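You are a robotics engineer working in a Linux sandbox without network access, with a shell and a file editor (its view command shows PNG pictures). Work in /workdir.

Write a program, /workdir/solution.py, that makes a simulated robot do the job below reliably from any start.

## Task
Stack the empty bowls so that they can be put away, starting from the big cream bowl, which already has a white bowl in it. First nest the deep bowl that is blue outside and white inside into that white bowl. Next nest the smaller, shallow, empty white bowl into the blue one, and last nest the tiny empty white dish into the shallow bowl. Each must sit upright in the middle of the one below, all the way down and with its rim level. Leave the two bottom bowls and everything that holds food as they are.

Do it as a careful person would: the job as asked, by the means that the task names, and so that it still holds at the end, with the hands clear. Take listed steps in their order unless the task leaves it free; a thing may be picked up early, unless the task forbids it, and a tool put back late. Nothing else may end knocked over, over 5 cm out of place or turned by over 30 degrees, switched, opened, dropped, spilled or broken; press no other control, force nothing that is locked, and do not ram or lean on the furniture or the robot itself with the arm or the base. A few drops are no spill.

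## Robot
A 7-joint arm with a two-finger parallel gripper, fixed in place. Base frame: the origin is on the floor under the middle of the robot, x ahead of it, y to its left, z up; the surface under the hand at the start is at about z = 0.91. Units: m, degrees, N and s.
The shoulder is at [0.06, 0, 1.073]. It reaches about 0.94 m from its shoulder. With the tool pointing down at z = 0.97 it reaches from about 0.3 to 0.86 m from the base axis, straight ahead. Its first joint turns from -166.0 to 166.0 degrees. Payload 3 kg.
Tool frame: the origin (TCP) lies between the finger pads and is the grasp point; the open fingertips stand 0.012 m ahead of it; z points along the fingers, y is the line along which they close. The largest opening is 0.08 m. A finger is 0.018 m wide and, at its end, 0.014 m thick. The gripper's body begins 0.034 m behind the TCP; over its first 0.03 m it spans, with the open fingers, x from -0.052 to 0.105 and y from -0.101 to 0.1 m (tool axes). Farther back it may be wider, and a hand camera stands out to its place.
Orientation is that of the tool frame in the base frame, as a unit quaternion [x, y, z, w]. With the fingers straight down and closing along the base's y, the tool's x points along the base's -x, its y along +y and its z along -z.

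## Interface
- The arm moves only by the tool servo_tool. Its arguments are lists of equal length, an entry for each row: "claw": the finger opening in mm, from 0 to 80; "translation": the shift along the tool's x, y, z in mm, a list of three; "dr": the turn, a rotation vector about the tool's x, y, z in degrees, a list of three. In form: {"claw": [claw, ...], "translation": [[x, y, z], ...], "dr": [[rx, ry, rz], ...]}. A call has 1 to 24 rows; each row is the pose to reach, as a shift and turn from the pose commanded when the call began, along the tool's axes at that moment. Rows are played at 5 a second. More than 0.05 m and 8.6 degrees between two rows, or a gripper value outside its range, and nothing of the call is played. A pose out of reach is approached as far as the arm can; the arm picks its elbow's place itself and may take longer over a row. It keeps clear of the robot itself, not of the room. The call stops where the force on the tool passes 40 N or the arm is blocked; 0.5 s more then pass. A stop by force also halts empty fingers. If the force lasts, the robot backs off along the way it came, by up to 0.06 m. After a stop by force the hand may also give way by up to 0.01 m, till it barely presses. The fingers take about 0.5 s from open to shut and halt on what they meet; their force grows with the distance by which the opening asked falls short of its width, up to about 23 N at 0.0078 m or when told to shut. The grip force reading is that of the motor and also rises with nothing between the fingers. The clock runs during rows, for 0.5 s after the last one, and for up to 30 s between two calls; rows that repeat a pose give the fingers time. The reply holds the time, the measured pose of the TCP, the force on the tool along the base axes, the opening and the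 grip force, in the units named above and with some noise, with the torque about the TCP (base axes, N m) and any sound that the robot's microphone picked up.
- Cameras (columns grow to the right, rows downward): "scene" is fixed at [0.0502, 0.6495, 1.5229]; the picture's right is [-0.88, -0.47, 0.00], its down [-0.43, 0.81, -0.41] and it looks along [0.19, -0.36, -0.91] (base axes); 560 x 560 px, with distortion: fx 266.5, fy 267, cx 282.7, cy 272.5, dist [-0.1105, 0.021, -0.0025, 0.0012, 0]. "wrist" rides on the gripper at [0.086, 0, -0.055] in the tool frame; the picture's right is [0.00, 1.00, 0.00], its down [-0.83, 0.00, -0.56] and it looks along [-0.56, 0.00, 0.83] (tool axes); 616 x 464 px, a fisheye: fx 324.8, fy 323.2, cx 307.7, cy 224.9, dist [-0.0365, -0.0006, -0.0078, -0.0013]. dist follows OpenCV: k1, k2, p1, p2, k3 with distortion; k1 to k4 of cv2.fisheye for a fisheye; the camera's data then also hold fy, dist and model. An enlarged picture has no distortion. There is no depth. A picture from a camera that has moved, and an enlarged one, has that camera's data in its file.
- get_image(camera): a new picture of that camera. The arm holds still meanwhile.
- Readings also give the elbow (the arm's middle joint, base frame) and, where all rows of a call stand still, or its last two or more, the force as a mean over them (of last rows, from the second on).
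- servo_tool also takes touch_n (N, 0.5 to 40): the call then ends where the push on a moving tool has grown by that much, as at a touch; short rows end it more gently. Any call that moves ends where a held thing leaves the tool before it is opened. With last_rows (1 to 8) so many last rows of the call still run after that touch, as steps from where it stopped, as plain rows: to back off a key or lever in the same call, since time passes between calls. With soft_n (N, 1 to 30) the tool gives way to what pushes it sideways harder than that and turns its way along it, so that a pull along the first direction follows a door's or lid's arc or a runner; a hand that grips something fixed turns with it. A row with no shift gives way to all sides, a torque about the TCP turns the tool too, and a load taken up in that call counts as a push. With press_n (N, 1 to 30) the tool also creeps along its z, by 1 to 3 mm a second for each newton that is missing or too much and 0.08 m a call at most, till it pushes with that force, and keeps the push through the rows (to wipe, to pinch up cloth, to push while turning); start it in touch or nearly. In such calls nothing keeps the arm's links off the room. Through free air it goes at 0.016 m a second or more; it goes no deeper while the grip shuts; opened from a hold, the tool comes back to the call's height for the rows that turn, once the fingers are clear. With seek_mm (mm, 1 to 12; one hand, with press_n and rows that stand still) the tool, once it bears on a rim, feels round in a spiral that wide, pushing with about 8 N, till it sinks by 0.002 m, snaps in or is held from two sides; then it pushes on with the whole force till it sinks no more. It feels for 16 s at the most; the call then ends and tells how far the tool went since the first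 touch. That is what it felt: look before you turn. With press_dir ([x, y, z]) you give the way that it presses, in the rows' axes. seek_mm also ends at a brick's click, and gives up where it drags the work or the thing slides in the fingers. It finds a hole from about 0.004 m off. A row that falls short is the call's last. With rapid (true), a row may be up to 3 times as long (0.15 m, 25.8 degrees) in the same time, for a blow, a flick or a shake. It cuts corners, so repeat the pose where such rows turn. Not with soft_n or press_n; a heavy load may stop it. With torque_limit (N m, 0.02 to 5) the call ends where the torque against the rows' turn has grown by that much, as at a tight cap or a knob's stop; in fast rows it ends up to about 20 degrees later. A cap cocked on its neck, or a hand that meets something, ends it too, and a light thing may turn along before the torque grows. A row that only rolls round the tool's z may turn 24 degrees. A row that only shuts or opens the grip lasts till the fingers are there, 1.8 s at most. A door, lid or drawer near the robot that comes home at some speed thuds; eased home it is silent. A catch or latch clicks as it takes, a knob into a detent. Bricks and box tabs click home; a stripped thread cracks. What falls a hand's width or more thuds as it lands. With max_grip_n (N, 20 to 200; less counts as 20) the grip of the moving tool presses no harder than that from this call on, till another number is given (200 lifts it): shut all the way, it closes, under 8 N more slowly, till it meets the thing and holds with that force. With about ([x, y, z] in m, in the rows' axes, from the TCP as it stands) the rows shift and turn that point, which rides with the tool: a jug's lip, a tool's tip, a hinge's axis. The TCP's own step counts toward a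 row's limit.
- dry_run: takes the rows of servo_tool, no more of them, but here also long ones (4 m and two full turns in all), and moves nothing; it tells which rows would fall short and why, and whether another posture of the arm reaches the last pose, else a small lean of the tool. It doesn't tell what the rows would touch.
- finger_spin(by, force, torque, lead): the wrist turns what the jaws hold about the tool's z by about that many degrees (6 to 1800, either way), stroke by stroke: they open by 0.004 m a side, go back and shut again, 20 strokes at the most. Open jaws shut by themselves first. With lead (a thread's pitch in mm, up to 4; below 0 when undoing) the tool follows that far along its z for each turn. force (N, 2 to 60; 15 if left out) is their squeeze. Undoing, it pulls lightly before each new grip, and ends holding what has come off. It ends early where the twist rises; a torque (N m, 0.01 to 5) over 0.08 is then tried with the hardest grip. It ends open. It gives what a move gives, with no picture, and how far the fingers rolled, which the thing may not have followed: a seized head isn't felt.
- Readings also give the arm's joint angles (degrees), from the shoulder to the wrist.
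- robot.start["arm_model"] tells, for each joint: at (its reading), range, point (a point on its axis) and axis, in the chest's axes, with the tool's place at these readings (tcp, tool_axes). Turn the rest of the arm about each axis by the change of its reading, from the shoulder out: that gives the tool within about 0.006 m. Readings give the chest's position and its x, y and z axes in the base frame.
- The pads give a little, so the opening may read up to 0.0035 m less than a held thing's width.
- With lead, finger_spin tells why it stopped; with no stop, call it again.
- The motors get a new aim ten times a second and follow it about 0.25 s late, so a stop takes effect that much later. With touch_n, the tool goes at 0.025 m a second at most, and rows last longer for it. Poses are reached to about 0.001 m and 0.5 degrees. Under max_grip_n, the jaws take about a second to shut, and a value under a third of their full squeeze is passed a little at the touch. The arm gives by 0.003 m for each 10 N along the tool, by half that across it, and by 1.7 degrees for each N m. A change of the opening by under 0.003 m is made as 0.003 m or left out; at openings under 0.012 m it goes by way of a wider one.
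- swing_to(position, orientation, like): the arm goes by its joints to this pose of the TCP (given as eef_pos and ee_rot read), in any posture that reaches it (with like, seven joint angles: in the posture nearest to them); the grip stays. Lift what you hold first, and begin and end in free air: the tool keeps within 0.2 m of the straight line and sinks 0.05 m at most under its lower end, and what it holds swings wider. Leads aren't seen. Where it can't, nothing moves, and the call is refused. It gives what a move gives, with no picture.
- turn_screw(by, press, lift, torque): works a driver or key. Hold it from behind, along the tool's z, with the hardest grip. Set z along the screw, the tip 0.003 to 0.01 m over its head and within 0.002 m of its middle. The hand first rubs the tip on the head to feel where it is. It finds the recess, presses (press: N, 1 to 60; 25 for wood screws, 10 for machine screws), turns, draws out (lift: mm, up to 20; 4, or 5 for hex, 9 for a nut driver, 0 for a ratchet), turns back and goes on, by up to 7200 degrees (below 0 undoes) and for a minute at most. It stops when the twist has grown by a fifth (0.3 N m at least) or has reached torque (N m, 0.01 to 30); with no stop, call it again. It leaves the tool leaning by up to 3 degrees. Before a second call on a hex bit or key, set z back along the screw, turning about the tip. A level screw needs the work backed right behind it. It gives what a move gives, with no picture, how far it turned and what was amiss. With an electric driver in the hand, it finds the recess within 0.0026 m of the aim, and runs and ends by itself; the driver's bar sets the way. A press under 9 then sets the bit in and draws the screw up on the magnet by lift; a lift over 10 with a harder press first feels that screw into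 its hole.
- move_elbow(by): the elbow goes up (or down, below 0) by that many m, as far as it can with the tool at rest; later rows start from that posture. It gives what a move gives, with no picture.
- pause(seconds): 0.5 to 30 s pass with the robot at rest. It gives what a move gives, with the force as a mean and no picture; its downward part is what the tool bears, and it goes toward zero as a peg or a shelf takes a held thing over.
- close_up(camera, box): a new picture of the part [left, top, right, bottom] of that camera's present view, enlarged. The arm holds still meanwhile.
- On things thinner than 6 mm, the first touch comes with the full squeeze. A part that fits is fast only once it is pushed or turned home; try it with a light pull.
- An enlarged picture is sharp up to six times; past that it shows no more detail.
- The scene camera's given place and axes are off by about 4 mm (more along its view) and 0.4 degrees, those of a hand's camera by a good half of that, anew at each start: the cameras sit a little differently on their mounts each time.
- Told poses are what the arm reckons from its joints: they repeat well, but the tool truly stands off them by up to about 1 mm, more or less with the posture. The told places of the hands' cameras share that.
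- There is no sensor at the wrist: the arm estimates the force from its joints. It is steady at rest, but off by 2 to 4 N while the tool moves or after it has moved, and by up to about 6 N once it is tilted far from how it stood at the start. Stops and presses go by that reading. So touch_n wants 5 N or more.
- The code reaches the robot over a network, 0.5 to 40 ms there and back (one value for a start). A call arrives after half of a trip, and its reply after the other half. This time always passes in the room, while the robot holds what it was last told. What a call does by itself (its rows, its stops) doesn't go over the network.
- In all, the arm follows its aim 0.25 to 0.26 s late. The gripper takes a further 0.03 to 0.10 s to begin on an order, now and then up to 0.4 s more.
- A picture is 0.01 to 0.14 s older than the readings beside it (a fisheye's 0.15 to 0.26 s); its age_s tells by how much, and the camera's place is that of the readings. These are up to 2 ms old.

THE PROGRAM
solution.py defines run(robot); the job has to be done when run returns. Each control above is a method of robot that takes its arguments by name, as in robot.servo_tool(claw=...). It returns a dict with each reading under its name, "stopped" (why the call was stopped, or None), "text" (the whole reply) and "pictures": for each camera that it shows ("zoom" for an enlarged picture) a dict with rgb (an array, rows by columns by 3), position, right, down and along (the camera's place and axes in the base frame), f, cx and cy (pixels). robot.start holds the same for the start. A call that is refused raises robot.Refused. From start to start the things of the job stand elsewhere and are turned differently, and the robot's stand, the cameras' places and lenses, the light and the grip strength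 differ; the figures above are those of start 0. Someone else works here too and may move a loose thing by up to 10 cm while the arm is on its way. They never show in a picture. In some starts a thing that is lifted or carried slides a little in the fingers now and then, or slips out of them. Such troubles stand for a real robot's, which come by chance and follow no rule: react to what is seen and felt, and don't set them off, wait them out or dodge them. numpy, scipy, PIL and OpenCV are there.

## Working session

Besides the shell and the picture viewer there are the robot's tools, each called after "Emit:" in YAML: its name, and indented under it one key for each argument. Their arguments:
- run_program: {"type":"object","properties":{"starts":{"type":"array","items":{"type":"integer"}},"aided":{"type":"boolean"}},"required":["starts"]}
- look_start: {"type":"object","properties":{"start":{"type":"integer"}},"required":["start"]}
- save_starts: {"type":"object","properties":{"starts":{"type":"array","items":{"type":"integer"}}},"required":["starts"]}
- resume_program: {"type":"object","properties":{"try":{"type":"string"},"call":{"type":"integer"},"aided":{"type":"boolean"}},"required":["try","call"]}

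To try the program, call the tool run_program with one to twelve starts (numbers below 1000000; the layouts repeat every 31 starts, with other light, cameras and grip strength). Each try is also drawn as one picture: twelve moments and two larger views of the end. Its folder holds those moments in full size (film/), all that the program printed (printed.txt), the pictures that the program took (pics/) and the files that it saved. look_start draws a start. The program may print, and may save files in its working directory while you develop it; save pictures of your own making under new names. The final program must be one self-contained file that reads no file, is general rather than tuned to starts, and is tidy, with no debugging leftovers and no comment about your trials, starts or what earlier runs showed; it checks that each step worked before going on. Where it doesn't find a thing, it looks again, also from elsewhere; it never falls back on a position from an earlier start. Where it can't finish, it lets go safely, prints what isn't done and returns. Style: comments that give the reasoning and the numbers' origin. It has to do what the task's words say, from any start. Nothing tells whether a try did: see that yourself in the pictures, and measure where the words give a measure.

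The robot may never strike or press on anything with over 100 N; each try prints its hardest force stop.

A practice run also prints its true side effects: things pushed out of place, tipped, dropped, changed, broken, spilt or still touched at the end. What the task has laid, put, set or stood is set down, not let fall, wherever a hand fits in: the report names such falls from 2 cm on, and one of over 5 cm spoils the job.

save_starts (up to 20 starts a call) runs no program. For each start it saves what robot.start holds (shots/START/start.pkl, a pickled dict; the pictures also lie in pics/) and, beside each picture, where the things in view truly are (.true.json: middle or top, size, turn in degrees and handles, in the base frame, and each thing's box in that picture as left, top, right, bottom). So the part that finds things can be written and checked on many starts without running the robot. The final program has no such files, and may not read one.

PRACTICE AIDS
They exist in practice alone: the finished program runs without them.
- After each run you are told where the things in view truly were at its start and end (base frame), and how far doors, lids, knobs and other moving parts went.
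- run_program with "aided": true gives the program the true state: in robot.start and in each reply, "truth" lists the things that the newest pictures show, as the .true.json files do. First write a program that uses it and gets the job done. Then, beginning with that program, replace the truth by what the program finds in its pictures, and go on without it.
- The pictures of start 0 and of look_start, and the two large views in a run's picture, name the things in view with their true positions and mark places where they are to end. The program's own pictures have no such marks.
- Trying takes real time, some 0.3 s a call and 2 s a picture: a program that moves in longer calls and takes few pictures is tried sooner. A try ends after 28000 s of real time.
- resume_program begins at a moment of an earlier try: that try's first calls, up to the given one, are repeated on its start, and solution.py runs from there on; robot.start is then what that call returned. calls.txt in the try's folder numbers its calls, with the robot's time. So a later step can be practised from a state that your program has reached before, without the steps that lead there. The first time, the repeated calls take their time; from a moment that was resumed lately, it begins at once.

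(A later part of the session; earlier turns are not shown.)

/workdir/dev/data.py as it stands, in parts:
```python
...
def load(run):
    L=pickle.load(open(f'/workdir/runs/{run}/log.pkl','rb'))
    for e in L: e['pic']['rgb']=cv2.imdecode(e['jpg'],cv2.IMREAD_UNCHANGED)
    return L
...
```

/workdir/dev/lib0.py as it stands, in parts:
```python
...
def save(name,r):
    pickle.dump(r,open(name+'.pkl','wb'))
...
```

Emit:
run_program:
  starts: [17,18,0,1,2,3,5,6,8,22]
  aided: true

```text
start 17: the program ran to its end; ended at 373 s after 237 calls; force stops 0; side effects: none; picture: runs/035_start17/film.png
truly, at the start (base frame, m): cereal bowl middle [0.075, 0.499, 0.944], turned -145.0 degrees; rice bowl top [0.311, 0.382, 0.926], turned -45.0 degrees; small white bowl middle [0.099, 0.711, 0.931], turned -45.0 degrees; rice bowl top [0.075, 0.499, 0.918], turned -145.0 degrees; sauce dish middle [0.436, 0.543, 0.923], turned -97.0 degrees; white bowl top [0.099, 0.711, 0.916], turned -45.0 degrees; serving bowl middle [0.311, 0.382, 0.96], turned -45.0 degrees; cereal bowl middle [0.311, 0.382, 0.952], turned -45.0 degrees; lid middle [0.522, 0.327, 1.093], turned -45.0 degrees; soy sauce bottle middle [0.522, 0.327, 1.004], turned -45.0 degrees
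truly, at the end (base frame, m): cereal bowl middle [0.312, 0.384, 0.977], turned 164.0 degrees; rice bowl top [0.311, 0.382, 0.926], turned -45.0 degrees; small white bowl middle [0.312, 0.384, 0.972], turned -84.0 degrees; rice bowl top [0.312, 0.384, 0.951], turned 164.0 degrees; sauce dish middle [0.313, 0.384, 0.97], turned -170.0 degrees; white bowl top [0.312, 0.384, 0.957], turned -84.0 degrees; serving bowl middle [0.311, 0.382, 0.96], turned -45.0 degrees; cereal bowl middle [0.311, 0.382, 0.952], turned -45.0 degrees; lid middle [0.522, 0.327, 1.093], turned -45.0 degrees; soy sauce bottle middle [0.522, 0.327, 1.004], turned -45.0 degrees; goji berry dish middle [0.364, 0.683, 0.928], turned -45.0 degrees; dial middle [0.615, 0.375, 0.958], turned to 0.0 degrees (shut 0.0, open 355.0); kitchen timer middle [0.615, 0.375, 0.927], turned -35.0 degrees
truly, parts that move: dial turns from 0 (shut) to 355 (open) degrees: 0 at the start, 0 to 0 on the way, 0 at the end; kitchen scale tare button slides from 0 (shut) to 2 (open) mm: -0 at the start, -0 to -0 on the way, -0 at the end
Done: all three bowls are nested.

start 18: the program ran to its end; ended at 376 s after 239 calls; force stops 1, the hardest at 40 N; side effects: none; picture: runs/035_start18/film.png
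truly, at the start (base frame, m): cereal bowl middle [0.053, 0.465, 0.944], turned 157.0 degrees; rice bowl top [0.311, 0.382, 0.926], turned -45.0 degrees; small white bowl middle [0.1, 0.711, 0.931], turned -45.0 degrees; rice bowl top [0.053, 0.465, 0.918], turned 157.0 degrees; sauce dish middle [0.189, 0.605, 0.923], turned -37.0 degrees; white bowl top [0.1, 0.711, 0.916], turned -45.0 degrees; serving bowl middle [0.311, 0.382, 0.96], turned -45.0 degrees; cereal bowl middle [0.311, 0.382, 0.952], turned -45.0 degrees; lid middle [0.522, 0.327, 1.093], turned -45.0 degrees; soy sauce bottle middle [0.522, 0.327, 1.004], turned -45.0 degrees; goji berry dish middle [0.364, 0.682, 0.928], turned -45.0 degrees; dial middle [0.615, 0.375, 0.958], turned to 0.0 degrees (shut 0.0, open 355.0)
truly, at the end (base frame, m): cereal bowl middle [0.313, 0.375, 0.977], turned 136.0 degrees; rice bowl top [0.311, 0.379, 0.926], turned -45.0 degrees; small white bowl middle [0.313, 0.375, 0.971], turned -83.0 degrees; rice bowl top [0.313, 0.375, 0.951], turned 136.0 degrees; sauce dish middle [0.314, 0.372, 0.969], turned 56.0 degrees; white bowl top [0.313, 0.375, 0.957], turned -83.0 degrees; lid middle [0.522, 0.327, 1.093], turned -45.0 degrees; serving bowl middle [0.311, 0.382, 0.96], turned -45.0 degrees; cereal bowl middle [0.311, 0.379, 0.952], turned -45.0 degrees; soy sauce bottle middle [0.522, 0.327, 1.004], turned -45.0 degrees; dial middle [0.615, 0.375, 0.958], turned to 0.0 degrees (shut 0.0, open 355.0); goji berry dish middle [0.364, 0.682, 0.928], turned -45.0 degrees; kitchen timer middle [0.615, 0.375, 0.927], turned -35.0 degrees
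truly, parts that move: dial turns from 0 (shut) to 355 (open) degrees: 0 at the start, 0 to 0 on the way, 0 at the end; kitchen scale tare button slides from 0 (shut) to 2 (open) mm: -0 at the start, -0 to -0 on the way, -0 at the end; cutlery drawer slides from 0 (shut) to 420 (open) mm: 0 at the start, 0 to 0 on the way, 0 at the end
Done: all three bowls are nested.

start 0: the program ran to its end; ended at 314 s after 213 calls; force stops 0; side effects: none; picture: runs/035_start0/film.png
truly, at the start (base frame, m): cereal bowl middle [0.022, 0.466, 0.944], turned -45.0 degrees; rice bowl top [0.346, 0.347, 0.926], turned -45.0 degrees; small white bowl middle [0.135, 0.675, 0.931], turned -45.0 degrees; rice bowl top [0.022, 0.466, 0.918], turned -45.0 degrees; sauce dish middle [0.476, 0.586, 0.923], turned -132.0 degrees; white bowl top [0.135, 0.675, 0.916], turned -45.0 degrees; serving bowl middle [0.346, 0.347, 0.96], turned -45.0 degrees; cereal bowl middle [0.346, 0.347, 0.952], turned -45.0 degrees; goji berry dish middle [0.399, 0.647, 0.928], turned -45.0 degrees; lid middle [0.557, 0.292, 1.093], turned -45.0 degrees; lid middle [-0.01, 0.81, 1.163], turned -42.0 degrees; star anise middle [0.224, 0.759, 0.923], turned -26.0 degrees; star anise middle [0.209, 0.768, 0.93], turned -11.0 degrees; star anise middle [0.202, 0.759, 0.921], turned -45.0 degrees; spice bowl middle [0.214, 0.78, 0.93], turned -45.0 degrees; teaspoon middle [0.112, 0.768, 0.95], turned 7.0 degrees
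truly, at the end (base frame, m): cereal bowl middle [0.345, 0.353, 0.977], turned -80.0 degrees; rice bowl top [0.344, 0.351, 0.926], turned -41.0 degrees; small white bowl middle [0.345, 0.352, 0.971], turned -137.0 degrees; rice bowl top [0.345, 0.353, 0.951], turned -80.0 degrees; sauce dish middle [0.345, 0.355, 0.969], turned -136.0 degrees; white bowl top [0.345, 0.352, 0.957], turned -137.0 degrees; serving bowl middle [0.346, 0.347, 0.96], turned -45.0 degrees; cereal bowl middle [0.344, 0.351, 0.952], turned -41.0 degrees; lid middle [0.557, 0.292, 1.093], turned -45.0 degrees; soy sauce bottle middle [0.557, 0.292, 1.004], turned -45.0 degrees; goji berry dish middle [0.399, 0.647, 0.928], turned -45.0 degrees; dial middle [0.65, 0.34, 0.958], turned to 0.0 degrees (shut 0.0, open 355.0); kitchen timer middle [0.65, 0.34, 0.927], turned -35.0 degrees
truly, parts that move: dial turns from 0 (shut) to 355 (open) degrees: 0 at the start, 0 to 0 on the way, 0 at the end; kitchen scale tare button slides from 0 (shut) to 2 (open) mm: -0 at the start, -0 to -0 on the way, -0 at the end; cutlery drawer slides from 0 (shut) to 420 (open) mm: 0 at the start, 0 to 0 on the way, 0 at the end
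Done: all three bowls are nested.

start 1: the program ran to its end; ended at 348 s after 231 calls; force stops 0; side effects: none; picture: runs/035_start1/film.png
truly, at the start (base frame, m): cereal bowl middle [0.057, 0.523, 0.944], turned -45.0 degrees; rice bowl top [0.311, 0.382, 0.926], turned -45.0 degrees; small white bowl middle [0.1, 0.711, 0.931], turned -45.0 degrees; rice bowl top [0.057, 0.523, 0.918], turned -45.0 degrees; sauce dish middle [0.19, 0.61, 0.923], turned 137.0 degrees; white bowl top [0.1, 0.711, 0.916], turned -45.0 degrees; serving bowl middle [0.311, 0.382, 0.96], turned -45.0 degrees; cereal bowl middle [0.311, 0.382, 0.952], turned -45.0 degrees; lid middle [-0.045, 0.846, 1.163], turned -42.0 degrees; peeled chestnut middle [-0.122, 0.711, 0.952], turned -143.0 degrees; peeled chestnut middle [-0.102, 0.741, 0.962], turned -152.0 degrees; peeled chestnut middle [-0.147, 0.707, 0.963], turned -159.0 degrees; peeled chestnut middle [-0.125, 0.736, 0.966], turned -50.0 degrees; teaspoon middle [0.077, 0.803, 0.95], turned 7.0 degrees; peeled chestnut middle [-0.11, 0.736, 0.944], turned 19.0 degrees; peeled chestnut middle [-0.14, 0.706, 0.94], turned -28.0 degrees
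truly, at the end (base frame, m): cereal bowl middle [0.311, 0.381, 0.977], turned 27.0 degrees; rice bowl top [0.311, 0.382, 0.926], turned -45.0 degrees; small white bowl middle [0.311, 0.381, 0.971], turned -78.0 degrees; rice bowl top [0.311, 0.381, 0.951], turned 27.0 degrees; sauce dish middle [0.311, 0.379, 0.969], turned -123.0 degrees; white bowl top [0.311, 0.381, 0.957], turned -78.0 degrees; lid middle [0.522, 0.327, 1.093], turned -45.0 degrees; serving bowl middle [0.311, 0.382, 0.96], turned -45.0 degrees; cereal bowl middle [0.311, 0.382, 0.952], turned -45.0 degrees; soy sauce bottle middle [0.522, 0.327, 1.004], turned -45.0 degrees; dial middle [0.615, 0.375, 0.958], turned to 0.0 degrees (shut 0.0, open 355.0); goji berry dish middle [0.364, 0.682, 0.928], turned -45.0 degrees; kitchen timer middle [0.615, 0.375, 0.927], turned -35.0 degrees
truly, parts that move: dial turns from 0 (shut) to 355 (open) degrees: 0 at the start, 0 to 0 on the way, 0 at the end; kitchen scale tare button slides from 0 (shut) to 2 (open) mm: -0 at the start, -0 to -0 on the way, -0 at the end
Done: all three bowls are nested.

start 2: the program ran to its end; ended at 170 s after 114 calls; force stops 0; side effects: none; picture: runs/035_start2/film.png
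truly, at the start (base frame, m): cereal bowl middle [0.399, 0.376, 0.944], turned 81.0 degrees; rice bowl top [0.49, 0.0, 0.926], turned -90.0 degrees; small white bowl middle [0.573, 0.382, 0.931], turned -90.0 degrees; rice bowl top [0.399, 0.376, 0.918], turned 81.0 degrees; sauce dish middle [0.705, 0.068, 0.923], turned -73.0 degrees; white bowl top [0.573, 0.382, 0.916], turned -90.0 degrees; lid middle [0.566, 0.58, 1.163], turned -87.0 degrees; serving bowl middle [0.49, 0.0, 0.96], turned -90.0 degrees; cereal bowl middle [0.49, 0.0, 0.952], turned -90.0 degrees
truly, at the end (base frame, m): cereal bowl middle [0.489, 0.001, 0.977], turned 26.0 degrees; small white bowl middle [0.572, 0.382, 0.931], turned -90.0 degrees; rice bowl top [0.489, 0.001, 0.951], turned 26.0 degrees; sauce dish middle [0.705, 0.068, 0.923], turned -73.0 degrees; white bowl top [0.572, 0.382, 0.916], turned -90.0 degrees; lid middle [0.566, 0.58, 1.163], turned -87.0 degrees; oil bottle middle [0.566, 0.58, 1.039], turned -87.0 degrees; lid middle [0.547, 0.654, 1.153], turned -38.0 degrees; teaspoon middle [0.623, 0.464, 0.95], turned -38.0 degrees; green cup middle [0.584, 0.492, 0.935], turned 172.0 degrees; star anise middle [0.691, 0.395, 0.93], turned -57.0 degrees; peeled chestnut middle [0.452, 0.546, 0.962], turned 163.0 degrees; star anise middle [0.68, 0.394, 0.921], turned -90.0 degrees; star anise middle [0.695, 0.377, 0.923], turned -71.0 degrees; rock sugar lump middle [0.69, 0.422, 0.924], turned -88.0 degrees; spice bowl middle [0.703, 0.4, 0.93], turned -90.0 degrees
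truly, parts that move: dial turns from 0 (shut) to 355 (open) degrees: 0 at the start, 0 to 0 on the way, 0 at the end; kitchen scale tare button slides from 0 (shut) to 2 (open) mm: -0 at the start, -0 to -0 on the way, -0 at the end
Not done: shallow bowl, tiny dish not nested, because of a test.

start 3: the program ran to its end; ended at 289 s after 196 calls; force stops 0; side effects: none; picture: runs/035_start3/film.png
truly, at the start (base frame, m): cereal bowl middle [0.046, 0.47, 0.944], turned 15.0 degrees; rice bowl top [0.346, 0.347, 0.926], turned -45.0 degrees; small white bowl middle [0.135, 0.675, 0.931], turned -45.0 degrees; rice bowl top [0.046, 0.47, 0.918], turned 15.0 degrees; sauce dish middle [0.244, 0.543, 0.923], turned -101.0 degrees; white bowl top [0.135, 0.675, 0.916], turned -45.0 degrees; lid middle [-0.01, 0.81, 1.163], turned -42.0 degrees; peeled chestnut middle [-0.111, 0.672, 0.963], turned -159.0 degrees; peeled chestnut middle [-0.087, 0.675, 0.952], turned -143.0 degrees; peeled chestnut middle [-0.123, 0.694, 0.973], turned 136.0 degrees; peeled chestnut middle [-0.09, 0.701, 0.966], turned -50.0 degrees; peeled chestnut middle [-0.067, 0.706, 0.962], turned -152.0 degrees; peeled chestnut middle [-0.105, 0.67, 0.94], turned -28.0 degrees; peeled chestnut middle [-0.135, 0.663, 0.944], turned 141.0 degrees; peeled chestnut middle [-0.112, 0.719, 0.973], turned -144.0 degrees; peeled chestnut middle [-0.146, 0.71, 0.973], turned 82.0 degrees
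truly, at the end (base frame, m): cereal bowl middle [0.347, 0.348, 0.977], turned 21.0 degrees; rice bowl top [0.346, 0.346, 0.926], turned -45.0 degrees; small white bowl middle [0.347, 0.348, 0.971], turned -78.0 degrees; rice bowl top [0.347, 0.348, 0.951], turned 21.0 degrees; sauce dish middle [0.347, 0.349, 0.969], turned -13.0 degrees; white bowl top [0.347, 0.348, 0.957], turned -78.0 degrees; lid middle [0.557, 0.292, 1.093], turned -45.0 degrees; serving bowl middle [0.346, 0.347, 0.96], turned -45.0 degrees; cereal bowl middle [0.346, 0.346, 0.952], turned -45.0 degrees; soy sauce bottle middle [0.557, 0.292, 1.004], turned -45.0 degrees; dial middle [0.65, 0.34, 0.958], turned to 0.0 degrees (shut 0.0, open 355.0); goji berry dish middle [0.399, 0.647, 0.928], turned -45.0 degrees; kitchen timer middle [0.65, 0.34, 0.927], turned -35.0 degrees
truly, parts that move: dial turns from 0 (shut) to 355 (open) degrees: 0 at the start, 0 to 0 on the way, 0 at the end; kitchen scale tare button slides from 0 (shut) to 2 (open) mm: -0 at the start, -0 to -0 on the way, -0 at the end; cutlery drawer slides from 0 (shut) to 420 (open) mm: 0 at the start, 0 to 0 on the way, 0 at the end
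Done: all three bowls are nested.

start 5: the program ran to its end; ended at 354 s after 235 calls; force stops 0; side effects: none; picture: runs/035_start5/film.png
truly, at the start (base frame, m): cereal bowl middle [0.081, 0.463, 0.944], turned -107.0 degrees; rice bowl top [0.346, 0.346, 0.926], turned -45.0 degrees; small white bowl middle [0.135, 0.675, 0.931], turned -45.0 degrees; rice bowl top [0.081, 0.463, 0.918], turned -107.0 degrees; sauce dish middle [0.229, 0.591, 0.923], turned 153.0 degrees; white bowl top [0.135, 0.675, 0.916], turned -45.0 degrees; lid middle [0.557, 0.291, 1.093], turned -45.0 degrees; serving bowl middle [0.346, 0.346, 0.96], turned -45.0 degrees; cereal bowl middle [0.346, 0.346, 0.952], turned -45.0 degrees; soy sauce bottle middle [0.557, 0.291, 1.004], turned -45.0 degrees; dial middle [0.651, 0.339, 0.958], turned to 0.0 degrees (shut 0.0, open 355.0)
truly, at the end (base frame, m): cereal bowl middle [0.346, 0.346, 0.977], turned -121.0 degrees; rice bowl top [0.347, 0.346, 0.926], turned -45.0 degrees; small white bowl middle [0.346, 0.346, 0.971], turned -80.0 degrees; rice bowl top [0.346, 0.346, 0.951], turned -121.0 degrees; sauce dish middle [0.346, 0.346, 0.969], turned 161.0 degrees; white bowl top [0.346, 0.346, 0.957], turned -80.0 degrees; lid middle [0.557, 0.291, 1.093], turned -45.0 degrees; serving bowl middle [0.346, 0.346, 0.96], turned -45.0 degrees; cereal bowl middle [0.347, 0.347, 0.952], turned -45.0 degrees; soy sauce bottle middle [0.557, 0.291, 1.004], turned -45.0 degrees; dial middle [0.651, 0.339, 0.958], turned to 0.0 degrees (shut 0.0, open 355.0); goji berry dish middle [0.4, 0.647, 0.928], turned -45.0 degrees; kitchen timer middle [0.651, 0.339, 0.927], turned -35.0 degrees
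truly, parts that move: dial turns from 0 (shut) to 355 (open) degrees: 0 at the start, 0 to 0 on the way, 0 at the end; kitchen scale tare button slides from 0 (shut) to 2 (open) mm: -0 at the start, -0 to -0 on the way, -0 at the end; cutlery drawer slides from 0 (shut) to 420 (open) mm: 0 at the start, 0 to 0 on the way, 0 at the end
Done: all three bowls are nested.

start 6: the program ran to its end; ended at 308 s after 206 calls; force stops 0; side effects: none; picture: runs/035_start6/film.png
truly, at the start (base frame, m): cereal bowl middle [0.0, 0.619, 0.944], turned -138.0 degrees; rice bowl top [0.346, 0.417, 0.926], turned -45.0 degrees; small white bowl middle [0.135, 0.746, 0.931], turned -45.0 degrees; rice bowl top [0.0, 0.619, 0.918], turned -138.0 degrees; sauce dish middle [0.206, 0.631, 0.923], turned -8.0 degrees; white bowl top [0.135, 0.746, 0.916], turned -45.0 degrees; serving bowl middle [0.346, 0.417, 0.96], turned -45.0 degrees; cereal bowl middle [0.346, 0.417, 0.952], turned -45.0 degrees; lid middle [0.557, 0.362, 1.093], turned -45.0 degrees; soy sauce bottle middle [0.557, 0.362, 1.004], turned -45.0 degrees
truly, at the end (base frame, m): cereal bowl middle [0.348, 0.416, 0.977], turned 151.0 degrees; rice bowl top [0.347, 0.417, 0.926], turned -45.0 degrees; small white bowl middle [0.348, 0.416, 0.971], turned -89.0 degrees; rice bowl top [0.348, 0.416, 0.951], turned 151.0 degrees; sauce dish middle [0.349, 0.417, 0.969], turned 119.0 degrees; white bowl top [0.348, 0.416, 0.957], turned -89.0 degrees; lid middle [0.557, 0.362, 1.093], turned -45.0 degrees; serving bowl middle [0.346, 0.417, 0.96], turned -45.0 degrees; cereal bowl middle [0.347, 0.417, 0.952], turned -45.0 degrees; soy sauce bottle middle [0.557, 0.362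, 1.004], turned -45.0 degrees; dial middle [0.651, 0.41, 0.958], turned to 0.0 degrees (shut 0.0, open 355.0); goji berry dish middle [0.4, 0.718, 0.928], turned -45.0 degrees; kitchen timer middle [0.651, 0.41, 0.927], turned -35.0 degrees
truly, parts that move: dial turns from 0 (shut) to 355 (open) degrees: 0 at the start, 0 to 0 on the way, 0 at the end; kitchen scale tare button slides from 0 (shut) to 2 (open) mm: -0 at the start, -0 to -0 on the way, -0 at the end
Done: all three bowls are nested.

start 8: the program ran to its end; ended at 350 s after 234 calls; force stops 0; side effects: none; picture: runs/035_start8/film.png
truly, at the start (base frame, m): cereal bowl middle [0.374, 0.467, 0.944], turned -177.0 degrees; rice bowl top [0.49, 0.05, 0.926], turned -90.0 degrees; small white bowl middle [0.573, 0.432, 0.931], turned -90.0 degrees; rice bowl top [0.374, 0.467, 0.918], turned -177.0 degrees; sauce dish middle [0.62, 0.296, 0.923], turned -68.0 degrees; white bowl top [0.573, 0.432, 0.916], turned -90.0 degrees; peeled chestnut middle [0.396, 0.604, 0.963], turned 156.0 degrees; spring onion piece middle [0.103, 0.637, 0.954], turned -23.0 degrees; peeled chestnut middle [0.403, 0.627, 0.973], turned 91.0 degrees; peeled chestnut middle [0.416, 0.589, 0.952], turned 172.0 degrees; peeled chestnut middle [0.374, 0.614, 0.944], turned 96.0 degrees; spring onion piece middle [0.092, 0.648, 0.955], turned -17.0 degrees; peeled chestnut middle [0.433, 0.609, 0.966], turned -95.0 degrees; lid middle [0.566, 0.63, 1.163], turned -87.0 degrees; peeled chestnut middle [0.399, 0.655, 0.973], turned 37.0 degrees; peeled chestnut middle [0.383, 0.652, 0.959], turned 155.0 degrees
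truly, at the end (base frame, m): cereal bowl middle [0.486, 0.049, 0.977], turned 116.0 degrees; rice bowl top [0.489, 0.05, 0.926], turned -87.0 degrees; small white bowl middle [0.486, 0.049, 0.972], turned 149.0 degrees; rice bowl top [0.486, 0.049, 0.951], turned 116.0 degrees; sauce dish middle [0.487, 0.048, 0.969], turned -94.0 degrees; white bowl top [0.486, 0.049, 0.957], turned 149.0 degrees; serving bowl middle [0.49, 0.05, 0.96], turned -90.0 degrees; cereal bowl middle [0.489, 0.05, 0.952], turned -87.0 degrees; lid middle [0.6, -0.138, 1.093], turned -90.0 degrees; soy sauce bottle middle [0.6, -0.138, 1.004], turned -90.0 degrees; goji berry dish middle [0.74, 0.225, 0.928], turned -90.0 degrees; dial middle [0.7, -0.17, 0.958], turned to 0.0 degrees (shut 0.0, open 355.0); kitchen timer middle [0.7, -0.17, 0.927], turned -80.0 degrees
truly, parts that move: dial turns from 0 (shut) to 355 (open) degrees: 0 at the start, 0 to 0 on the way, 0 at the end; kitchen scale tare button slides from 0 (shut) to 2 (open) mm: -0 at the start, -0 to -0 on the way, -0 at the end
Done: all three bowls are nested.

start 22: the program ran to its end; ended at 905 s after 644 calls; force stops 0; side effects: sauce dish tipped; picture: runs/035_start22/film.png
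truly, at the start (base frame, m): cereal bowl middle [0.349, 0.466, 0.944], turned -173.0 degrees; rice bowl top [0.44, 0.05, 0.926], turned -90.0 degrees; small white bowl middle [0.349, 0.287, 0.931], turned 124.0 degrees; rice bowl top [0.349, 0.466, 0.918], turned -173.0 degrees; sauce dish middle [0.574, 0.244, 0.923], turned 72.0 degrees; white bowl top [0.349, 0.287, 0.916], turned 124.0 degrees; lid middle [0.516, 0.63, 1.163], turned -87.0 degrees; peeled chestnut middle [0.366, 0.589, 0.952], turned 172.0 degrees; peeled chestnut middle [0.346, 0.604, 0.963], turned 156.0 degrees; peeled chestnut middle [0.402, 0.596, 0.962], turned 163.0 degrees; peeled chestnut middle [0.383, 0.609, 0.966], turned -95.0 degrees; peeled chestnut middle [0.354, 0.627, 0.973], turned 91.0 degrees; peeled chestnut middle [0.393, 0.598, 0.944], turned -26.0 degrees; peeled chestnut middle [0.324, 0.614, 0.944], turned 96.0 degrees; serving bowl middle [0.44, 0.05, 0.96], turned -90.0 degrees; peeled chestnut middle [0.379, 0.637, 0.973], turned 171.0 degrees
truly, at the end (base frame, m): cereal bowl middle [0.45, 0.043, 0.977], turned 170.0 degrees; rice bowl top [0.453, 0.044, 0.926], turned -88.0 degrees; small white bowl middle [0.45, 0.043, 0.971], turned -164.0 degrees; rice bowl top [0.45, 0.043, 0.951], turned 170.0 degrees; sauce dish middle [0.661, 0.245, 0.944], turned 83.0 degrees; white bowl top [0.45, 0.043, 0.957], turned -164.0 degrees; goji berry dish middle [0.703, 0.223, 0.928], turned -91.0 degrees; star anise middle [0.645, 0.427, 0.923], turned -71.0 degrees; star anise middle [0.641, 0.445, 0.93], turned -57.0 degrees; star anise middle [0.63, 0.444, 0.921], turned -90.0 degrees; spice bowl middle [0.653, 0.45, 0.93], turned -90.0 degrees; cinnamon stick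 middle [0.673, 0.445, 0.924], turned -109.0 degrees; rock sugar lump middle [0.64, 0.472, 0.924], turned -88.0 degrees; rock sugar lump middle [0.659, 0.477, 0.924], turned -90.0 degrees; serving bowl middle [0.44, 0.05, 0.96], turned -90.0 degrees; cereal bowl middle [0.453, 0.044, 0.952], turned -88.0 degrees
truly, parts that move: dial turns from 0 (shut) to 355 (open) degrees: 0 at the start, 0 to 0 on the way, 0 at the end; kitchen scale tare button slides from 0 (shut) to 2 (open) mm: -0 at the start, -0 to -0 on the way, -0 at the end
Not done: tiny dish not nested, because the tiny dish could not be set level in the middle.
```

```bash
cd /workdir && grep -v -E "sight|^ *[0-9.]+ +fit|put_back" runs/035_start18/notes.txt | awk '$1>105 && $1<260' | cut -c1-180; echo; grep -v -E "sight|^ *[0-9.]+ +fit|put_back" runs/035_start22/notes.txt | awk '$1>55' | cut -c1-180 | grep -v -E "feel_to|choose_yaw|place ->" | head -70
```

```text
 110.8 #21 inspect blue [0.313, 0.381, 1.011] -> Rim([0.315, 0.382, 1.011],0.9) [0.3154, 0.3823, 1.0107] tilt 0.9 err [1.8, -0.9, -0.3] true tilt 0
 110.8 #21 misfit blue Rim([0.315, 0.382, 1.011],0.9) -> 0.52 
 110.8 #21 leads sh -> [[0.103, 0.706, 0.954],[0.107, 0.705, 0.953]] 
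 122.7 #24 inspect sh [0.103, 0.706, 0.954] -> Rim([0.102, 0.708, 0.95],0.0) [0.1023, 0.7084, 0.9495] tilt 0.0 err [2.3, -2.6, -0.5] true tilt 0
 122.7 #24 misfit sh Rim([0.102, 0.708, 0.95],0.0) -> 77.90 
 122.7 #24 choose_yaw sh Rim([0.102, 0.708, 0.95],0.0) .. 0 0.00 -> 116.58 
 134.3 #25 feel_to [0.102, 0.71, 0.986] .. 0.00 -> True w 55.0 tcp [0.1016, 0.7101, 0.9873]
 140.9 #26 feel_to [0.101, 0.711, 0.943] .. 0.00 -> True w 55.0 tcp [0.1008, 0.7114, 0.943]
 146.4 #26 pick sh Rim([0.102, 0.708, 0.95],0.0) -> True w 73.7 tcp [0.1008, 0.7114, 0.9434]
 150.4 #26 choose_yaw sh Rim([0.315, 0.382, 0.99],0.0) .. 29.89 -> 76.26 
 156.3 #27 stack_shift sh -> [0.0, 0.0, 0.0] held [0.3161, 0.383, 1.0768] tilt 0.2 err [0.1, 1.0, 0.8] true tilt 0 w 74.1
 156.3 INJ off shallow bowl (0.011, 0)
 161.4 stop [0.3137, 0.3732, 0.9875] [1.2, 2.6, 1.0] w 0.0742 stopped in row 12: the force on the tool changed by as much 
 161.4 #27 feel_to [0.313, 0.372, 0.979] .. 0.01 -> True w 74.2 tcp [0.3137, 0.3732, 0.9875]
 168.1 #27 let_go sh -> None w 54.3 tcp [0.3127, 0.3718, 1.0388]
 168.1 #27 place -> None 
 184.7 #30 misfit blue Rim([0.315, 0.375, 1.01],0.9) -> 1.29 
 184.7 #30 inspect sh [0.313, 0.372, 0.99] -> Rim([0.315, 0.375, 0.989],0.7) [0.3147, 0.3752, 0.9894] tilt 0.7 err [1.9, 0.1, -0.6] true tilt 0
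 184.7 #30 misfit sh Rim([0.315, 0.375, 0.989],0.7) -> 0.20 
 184.7 #30 leads dish -> [[0.191, 0.602, 0.937],[0.194, 0.6, 0.937],[0.197, 0.598, 0.933],[0.318, -0.214, 0.934]] 
 196.2 #33 inspect dish [0.191, 0.602, 0.937] -> Rim([0.191, 0.603, 0.934],0.0) [0.1915, 0.6034, 0.9335] tilt 0.0 err [2.5, -1.6, -0.5] true tilt 0
 196.2 #33 choose_yaw dish Rim([0.227, 0.539, 0.934],0.0) .. 0 -20 -> -37.16 
 211.1 #34 feel_to [0.182, 0.612, 0.968] .. 0.00 -> True w 21.7 tcp [0.1816, 0.6118, 0.9682]
 216.3 #35 feel_to [0.192, 0.604, 0.936] .. 0.00 -> True w 21.7 tcp [0.192, 0.6039, 0.936]
 221.8 #35 pick dish Rim([0.191, 0.603, 0.934],0.0) -20 -> True w 38.3 tcp [0.1925, 0.6043, 0.9358]
 233.8 stop [0.2275, 0.5395, 0.9362] [1.3, -0.2, 0.3] w 0.0394 stopped in row 13: the force on the tool changed by as much 
 233.8 #35 feel_to [0.227, 0.54, 0.931] .. 0.01 -> True w 39.4 tcp [0.2275, 0.5395, 0.9362]
 235.6 stop [0.2277, 0.5396, 0.9378] [0.6, -0.3, 0.7] w 0.0344 stopped in row 1: the force on the tool passed its limit at 
 237.9 #35 let_go dish -> None w 21.5 tcp [0.2132, 0.5498, 0.9842]
 237.9 INJ hemmed 0.18
 251.0 #38 inspect dish [0.227, 0.539, 0.934] -> Rim([0.228, 0.54, 0.934],0.0) [0.2283, 0.5398, 0.9335] tilt 0.0 err [2.3, -1.2, -0.5] true tilt 0
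 251.0 #38 misfit dish Rim([0.228, 0.54, 0.934],0.0) -> 37.19 
 251.0 #38 choose_yaw dish Rim([0.228, 0.54, 0.934],0.0) .. 0 -20 -> 272.68 

  55.7 #15 inspect blue [0.346, 0.466, 0.976] -> Rim([0.348, 0.466, 0.978],0.0) [0.3477, 0.4657, 0.978] tilt 0.0 err [-1.3, -0.3, 0.0] true tilt 0
  55.7 INJ scenario {'off': {'blue bowl': (0, -0.02)}, 'dropmid': {'tiny dish'}, 'ok': 1}
  55.7 #15 misfit blue Rim([0.348, 0.466, 0.978],0.0) -> 85.30 
  74.0 #17 pick blue Rim([0.348, 0.466, 0.978],0.0) -> True w 4.8 tcp [0.2775, 0.4556, 0.9719]
  84.0 #18 stack_shift blue -> [0.0, 0.0, 0.0] held [0.438, 0.0493, 1.1046] tilt 0.3 err [1.1, 0.3, 0.6] true tilt 0 w 4.8
  84.0 INJ off blue bowl (0, -0.02)
  88.7 stop [0.3898, 0.0692, 1.0134] [-0.8, 1.7, -1.2] w 0.0048 stopped in row 10: the force on the tool changed by as much 
  90.1 stop [0.3905, 0.0692, 1.0115] [-0.1, 1.3, -2.1] w 0.0048 stopped in row 4: the force on the tool changed by as much a
  91.5 stop [0.3904, 0.0698, 1.0045] [0.4, 2.6, -1.8] w 0.0048 stopped in row 5: the force on the tool changed by as much a
  94.8 #18 let_go blue -> None w 15.7 tcp [0.3766, 0.0753, 1.052]
 111.9 #21 inspect blue [0.457, 0.042, 1.011] -> Rim([0.455, 0.041, 1.011],0.5) [0.4549, 0.0412, 1.0106] tilt 0.5 err [-1.1, -1.2, -0.4] true tilt 0
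 111.9 #21 misfit blue Rim([0.455, 0.041, 1.011],0.5) -> 3.53 
 132.5 #23 pick blue Rim([0.455, 0.041, 1.011],0.5) -> True w 4.8 tcp [0.3904, 0.0711, 1.0042]
 138.7 #24 stack_shift blue -> [0.012, -0.005, -0.0] held [0.4388, 0.0486, 1.1034] tilt 0.1 err [-0.1, -0.4, 3.4] true tilt 1 w 4.5
 140.9 #25 stack_shift blue -> [0.0, 0.0, 0.0] held [0.4509, 0.0447, 1.1041] tilt 0.3 err [-1.0, 0.6, 3.1] true tilt 1 w 4.5
 145.8 stop [0.3818, 0.0603, 1.0078] [0.1, 0.8, -1.1] w 0.0045 stopped in row 12: the force on the tool changed by as much 
 149.1 #25 let_go blue -> None w 15.5 tcp [0.3671, 0.0626, 1.0548]
 167.8 #28 inspect blue [0.451, 0.044, 1.011] -> Rim([0.451, 0.044, 1.01],0.7) [0.4512, 0.0439, 1.0104] tilt 0.7 err [-0.9, -0.5, -0.6] true tilt 0
 167.8 #28 misfit blue Rim([0.451, 0.044, 1.01],0.7) -> 0.24 
 167.8 #28 leads sh -> [[0.347, 0.288, 0.95],[0.349, 0.287, 0.952],[0.35, 0.285, 0.951],[0.351, 0.281, 0.95]] 
 176.9 #31 inspect sh [0.347, 0.288, 0.95] -> Rim([0.348, 0.286, 0.95],0.0) [0.3485, 0.2858, 0.9495] tilt 0.0 err [-0.5, -1.2, -0.5] true tilt 0
 176.9 #31 misfit sh Rim([0.348, 0.286, 0.95],0.0) -> 52.56 
 201.2 #33 pick sh Rim([0.348, 0.286, 0.95],0.0) -> True w 73.5 tcp [0.3497, 0.2853, 0.9435]
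 210.4 #34 stack_shift sh -> [0.0, 0.0, 0.0] held [0.4506, 0.0433, 1.0758] tilt 0.4 err [1.6, 1.2, 0.8] true tilt 0 w 73.8
 215.6 stop [0.452, 0.0436, 0.9847] [1.4, 0.5, -0.3] w 0.0739 stopped in row 13: the force on the tool changed by as much 
 221.7 #34 let_go sh -> None w 54.9 tcp [0.4512, 0.0435, 1.0365]
 238.6 #37 misfit blue Rim([0.449, 0.042, 1.011],0.7) -> 0.54 
 238.6 #37 inspect sh [0.451, 0.044, 0.99] -> Rim([0.449, 0.042, 0.99],0.6) [0.4489, 0.0422, 0.9899] tilt 0.6 err [-1.2, -1.0, -0.1] true tilt 0
 238.6 #37 misfit sh Rim([0.449, 0.042, 0.99],0.6) -> 0.18 
 238.6 #37 leads dish -> [[0.57, 0.245, 0.938],[0.573, 0.242, 0.937],[0.573, 0.237, 0.937],[0.361, 0.311, 0.934]] 
 250.1 #40 inspect dish [0.57, 0.245, 0.938] -> Rim([0.573, 0.242, 0.934],0.0) [0.573, 0.2423, 0.9335] tilt 0.0 err [-1.0, -1.7, -0.5] true tilt 0
 250.1 #40 misfit dish Rim([0.573, 0.242, 0.934],0.0) -> 47.08 
 277.0 #42 pick dish Rim([0.573, 0.242, 0.934],0.0) -> True w 39.2 tcp [0.5735, 0.2432, 0.936]
 281.0 INJ drop tiny dish [0.5727, 0.2427, 1.0612]
 297.8 #45 inspect dish [0.573, 0.243, 1.079] -> Rim([0.643, 0.243, 0.935],30.5) [0.6429, 0.2426, 0.935] tilt 30.5 err [9.3, -4.7, -17.5] true tilt 142
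 297.8 #45 misfit dish Rim([0.643, 0.243, 0.935],30.5) -> 55.78 
 316.4 stop [0.6254, 0.2486, 0.9665] [-1.4, -0.3, 1.7] w 0.0225 stopped in row 3: the force on the tool changed by as much a
 318.5 #47 pick dish Rim([0.643, 0.243, 0.935],30.5) -> False w 22.5 tcp [0.5873, 0.2555, 1.032]
 331.9 #50 inspect dish [0.643, 0.243, 0.935] -> Rim([0.644, 0.243, 0.934],30.1) [0.6441, 0.243, 0.9336] tilt 30.1 err [10.5, -4.3, -18.9] true tilt 142
 331.9 #50 misfit dish Rim([0.644, 0.243, 0.934],30.1) -> 56.00 
 347.8 stop [0.6256, 0.248, 0.9667] [-1.1, -0.3, -0.4] w 0.0218 stopped in row 12: the force on the tool changed by as much 
 351.3 stop [0.6277, 0.2478, 0.9672] [-0.3, 0.4, 0.1] w 0.0218 stopped in row 4: the force on the tool changed by as much a
 353.4 #52 pick dish Rim([0.644, 0.243, 0.934],30.1) -> False w 21.8 tcp [0.5888, 0.256, 1.0305]
 364.8 #55 inspect dish [0.644, 0.243, 0.934] -> Rim([0.647, 0.242, 0.935],30.7) [0.6465, 0.242, 0.9346] tilt 30.7 err [10.0, -4.4, -17.8] true tilt 141
 364.8 #55 misfit dish Rim([0.647, 0.242, 0.935],30.7) -> 56.20 
 382.0 stop [0.6272, 0.2468, 0.9669] [-1.9, 1.4, 0.4] w 0.0218 stopped in row 11: the force on the tool changed by as much 
 385.4 stop [0.6284, 0.2466, 0.9675] [-0.2, 0.7, -0.4] w 0.0218 stopped in row 3: the force on the tool changed by as much a
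 387.5 #57 pick dish Rim([0.647, 0.242, 0.935],30.7) -> False w 21.8 tcp [0.5904, 0.2563, 1.0307]
 402.8 #60 inspect dish [0.647, 0.242, 0.935] -> Rim([0.647, 0.242, 0.935],31.4) [0.6472, 0.2421, 0.9351] tilt 31.4 err [9.7, -4.4, -17.3] true tilt 141
 402.8 #60 misfit dish Rim([0.647, 0.242, 0.935],31.4) -> 56.30 
 419.4 stop [0.6287, 0.248, 0.967] [-1.1, 0.0, 0.6] w 0.022 stopped in row 12: the force on the tool changed by as much 
 422.8 stop [0.631, 0.2482, 0.9671] [-2.0, 0.6, 0.4] w 0.022 stopped in row 4: the force on the tool changed by as much a
 424.9 #62 pick dish Rim([0.647, 0.242, 0.935],31.4) -> False w 22.0 tcp [0.5898, 0.2565, 1.0305]
 439.9 #65 inspect dish [0.647, 0.242, 0.935] -> Rim([0.65, 0.241, 0.936],32.4) [0.6501, 0.2411, 0.9358] tilt 32.4 err [9.8, -5.5, -17.5] true tilt 141
 439.9 #65 misfit dish Rim([0.65, 0.241, 0.936],32.4) -> 56.59 
 460.1 #67 pick dish Rim([0.65, 0.241, 0.936],32.4) -> False w 21.8 tcp [0.5926, 0.2572, 1.031]
 472.2 #70 inspect dish [0.65, 0.241, 0.936] -> Rim([0.65, 0.241, 0.935],32.2) [0.6505, 0.2411, 0.9352] tilt 32.2 err [10.2, -5.4, -18.1] true tilt 141
 472.2 #70 misfit dish Rim([0.65, 0.241, 0.935],32.2) -> 56.63 
 491.3 stop [0.6321, 0.2469, 0.9653] [-0.5, 0.1, -0.8] w 0.0216 stopped in row 4: the force on the tool changed by as much a
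 493.4 #72 pick dish Rim([0.65, 0.241, 0.935],32.2) -> False w 21.6 tcp [0.5921, 0.2559, 1.0308]
 507.0 #75 inspect dish [0.65, 0.241, 0.935] -> Rim([0.652, 0.241, 0.935],32.1) [0.6516, 0.241, 0.9353] tilt 32.1 err [10.3, -5.6, -18.1] true tilt 141
 507.0 #75 misfit dish Rim([0.652, 0.241, 0.935],32.1) -> 56.79 
 525.3 stop [0.6342, 0.2476, 0.9671] [-1.3, 0.4, 2.1] w 0.0218 stopped in row 4: the force on the tool changed by as much a
 527.5 #77 pick dish Rim([0.652, 0.241, 0.935],32.1) -> False w 21.8 tcp [0.5936, 0.2579, 1.0306]
 539.1 #80 inspect dish [0.652, 0.241, 0.935] -> Rim([0.653, 0.241, 0.935],32.0) [0.6534, 0.2413, 0.9352] tilt 32.0 err [10.0, -5.3, -18.1] true tilt 140
 539.1 #80 misfit dish Rim([0.653, 0.241, 0.935],32.0) -> 57.08 
 558.9 stop [0.6345, 0.2479, 0.9664] [-0.4, -0.3, 0.4] w 0.0216 stopped in row 3: the force on the tool changed by as much a
 561.0 #82 pick dish Rim([0.653, 0.241, 0.935],32.0) -> False w 21.6 tcp [0.5952, 0.2582, 1.0303]
 575.3 #85 inspect dish [0.653, 0.241, 0.935] -> Rim([0.654, 0.241, 0.935],32.2) [0.6541, 0.2411, 0.9352] tilt 32.2 err [9.7, -5.5, -18.1] true tilt 140
 575.3 #85 misfit dish Rim([0.654, 0.241, 0.935],32.2) -> 57.15 
```

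```bash
cd /workdir && python - <<'E'
from PIL import Image
im=Image.open('runs/033_start5005/film.png'); print(im.size)
a=im.crop((820,680,1230,790)).resize((1640,440),Image.LANCZOS)
b=Image.open('start0/pics/000_wrist.png').convert('RGB'); print(b.size)
out=Image.new('RGB',(1640,440+928)); out.paste(a,(0,0)); out.paste(b.resize((1232,928),Image.LANCZOS),(0,440)); out.save('pics/a.png')
E
ls runs/033_start5005/film; python - <<'E'
import json,glob
for f in glob.glob('/workdir/shots/0/pics/*scene*.true.json'):
    J=json.load(open(f)); J=J if isinstance(J,list) else J.get('things',J)
    for t in J:
        if 'bowl' in t['name'] or 'dish' in t['name']: print(t)
E
```

```text
(1280, 1000)
(616, 464)
00_0s.png
01_21s.png
02_39s.png
03_58s.png
04_76s.png
05_93s.png
06_121s.png
07_147s.png
08_177s.png
09_212s.png
10_251s.png
11_281s.png
{'name': 'cereal bowl', 'centre': [0.022, 0.466, 0.944], 'size': [0.15, 0.148, 0.068], 'yaw': -45.0, 'tilt': 0, 'foot_top_z': [0.91, 0.978], 'box': [300, 279, 370, 348]}
{'name': 'rice bowl', 'top': [0.346, 0.347, 0.926], 'size': [0.054, 0.054], 'yaw': -45.0}
{'name': 'small white bowl', 'centre': [0.135, 0.675, 0.931], 'size': [0.122, 0.12, 0.041], 'yaw': -45.0, 'tilt': 0, 'foot_top_z': [0.91, 0.951], 'box': [212, 348, 272, 410]}
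{'name': 'rice bowl', 'top': [0.022, 0.466, 0.918], 'size': [0.054, 0.054], 'yaw': -45.0}
{'name': 'sauce dish', 'centre': [0.476, 0.586, 0.923], 'size': [0.08, 0.078, 0.025], 'yaw': -132.0, 'tilt': 0, 'foot_top_z': [0.91, 0.935], 'box': [130, 261, 161, 290]}
{'name': 'white bowl', 'top': [0.135, 0.675, 0.916], 'size': [0.059, 0.059], 'yaw': -45.0}
{'name': 'serving bowl', 'centre': [0.346, 0.347, 0.96], 'size': [0.25, 0.246, 0.1], 'yaw': -45.0, 'tilt': 0, 'foot_top_z': [0.91, 1.01], 'box': [197, 174, 285, 254]}
{'name': 'cereal bowl', 'centre': [0.346, 0.347, 0.952], 'size': [0.15, 0.148, 0.068], 'yaw': -45.0, 'tilt': 0, 'foot_top_z': [0.918, 0.986], 'box': [213, 188, 264, 240]}
{'name': 'goji berry dish', 'centre': [0.399, 0.647, 0.928], 'size': [0.086, 0.084, 0.037], 'yaw': -45.0, 'tilt': 0, 'foot_top_z': [0.91, 0.947], 'box': [133, 291, 171, 327]}
{'name': 'spice bowl', 'centre': [0.214, 0.78, 0.93], 'size': [0.124, 0.122, 0.039], 'yaw': -45.0, 'tilt': 0, 'foot_top_z': [0.91, 0.949], 'box': [152, 373, 215, 440]}
```

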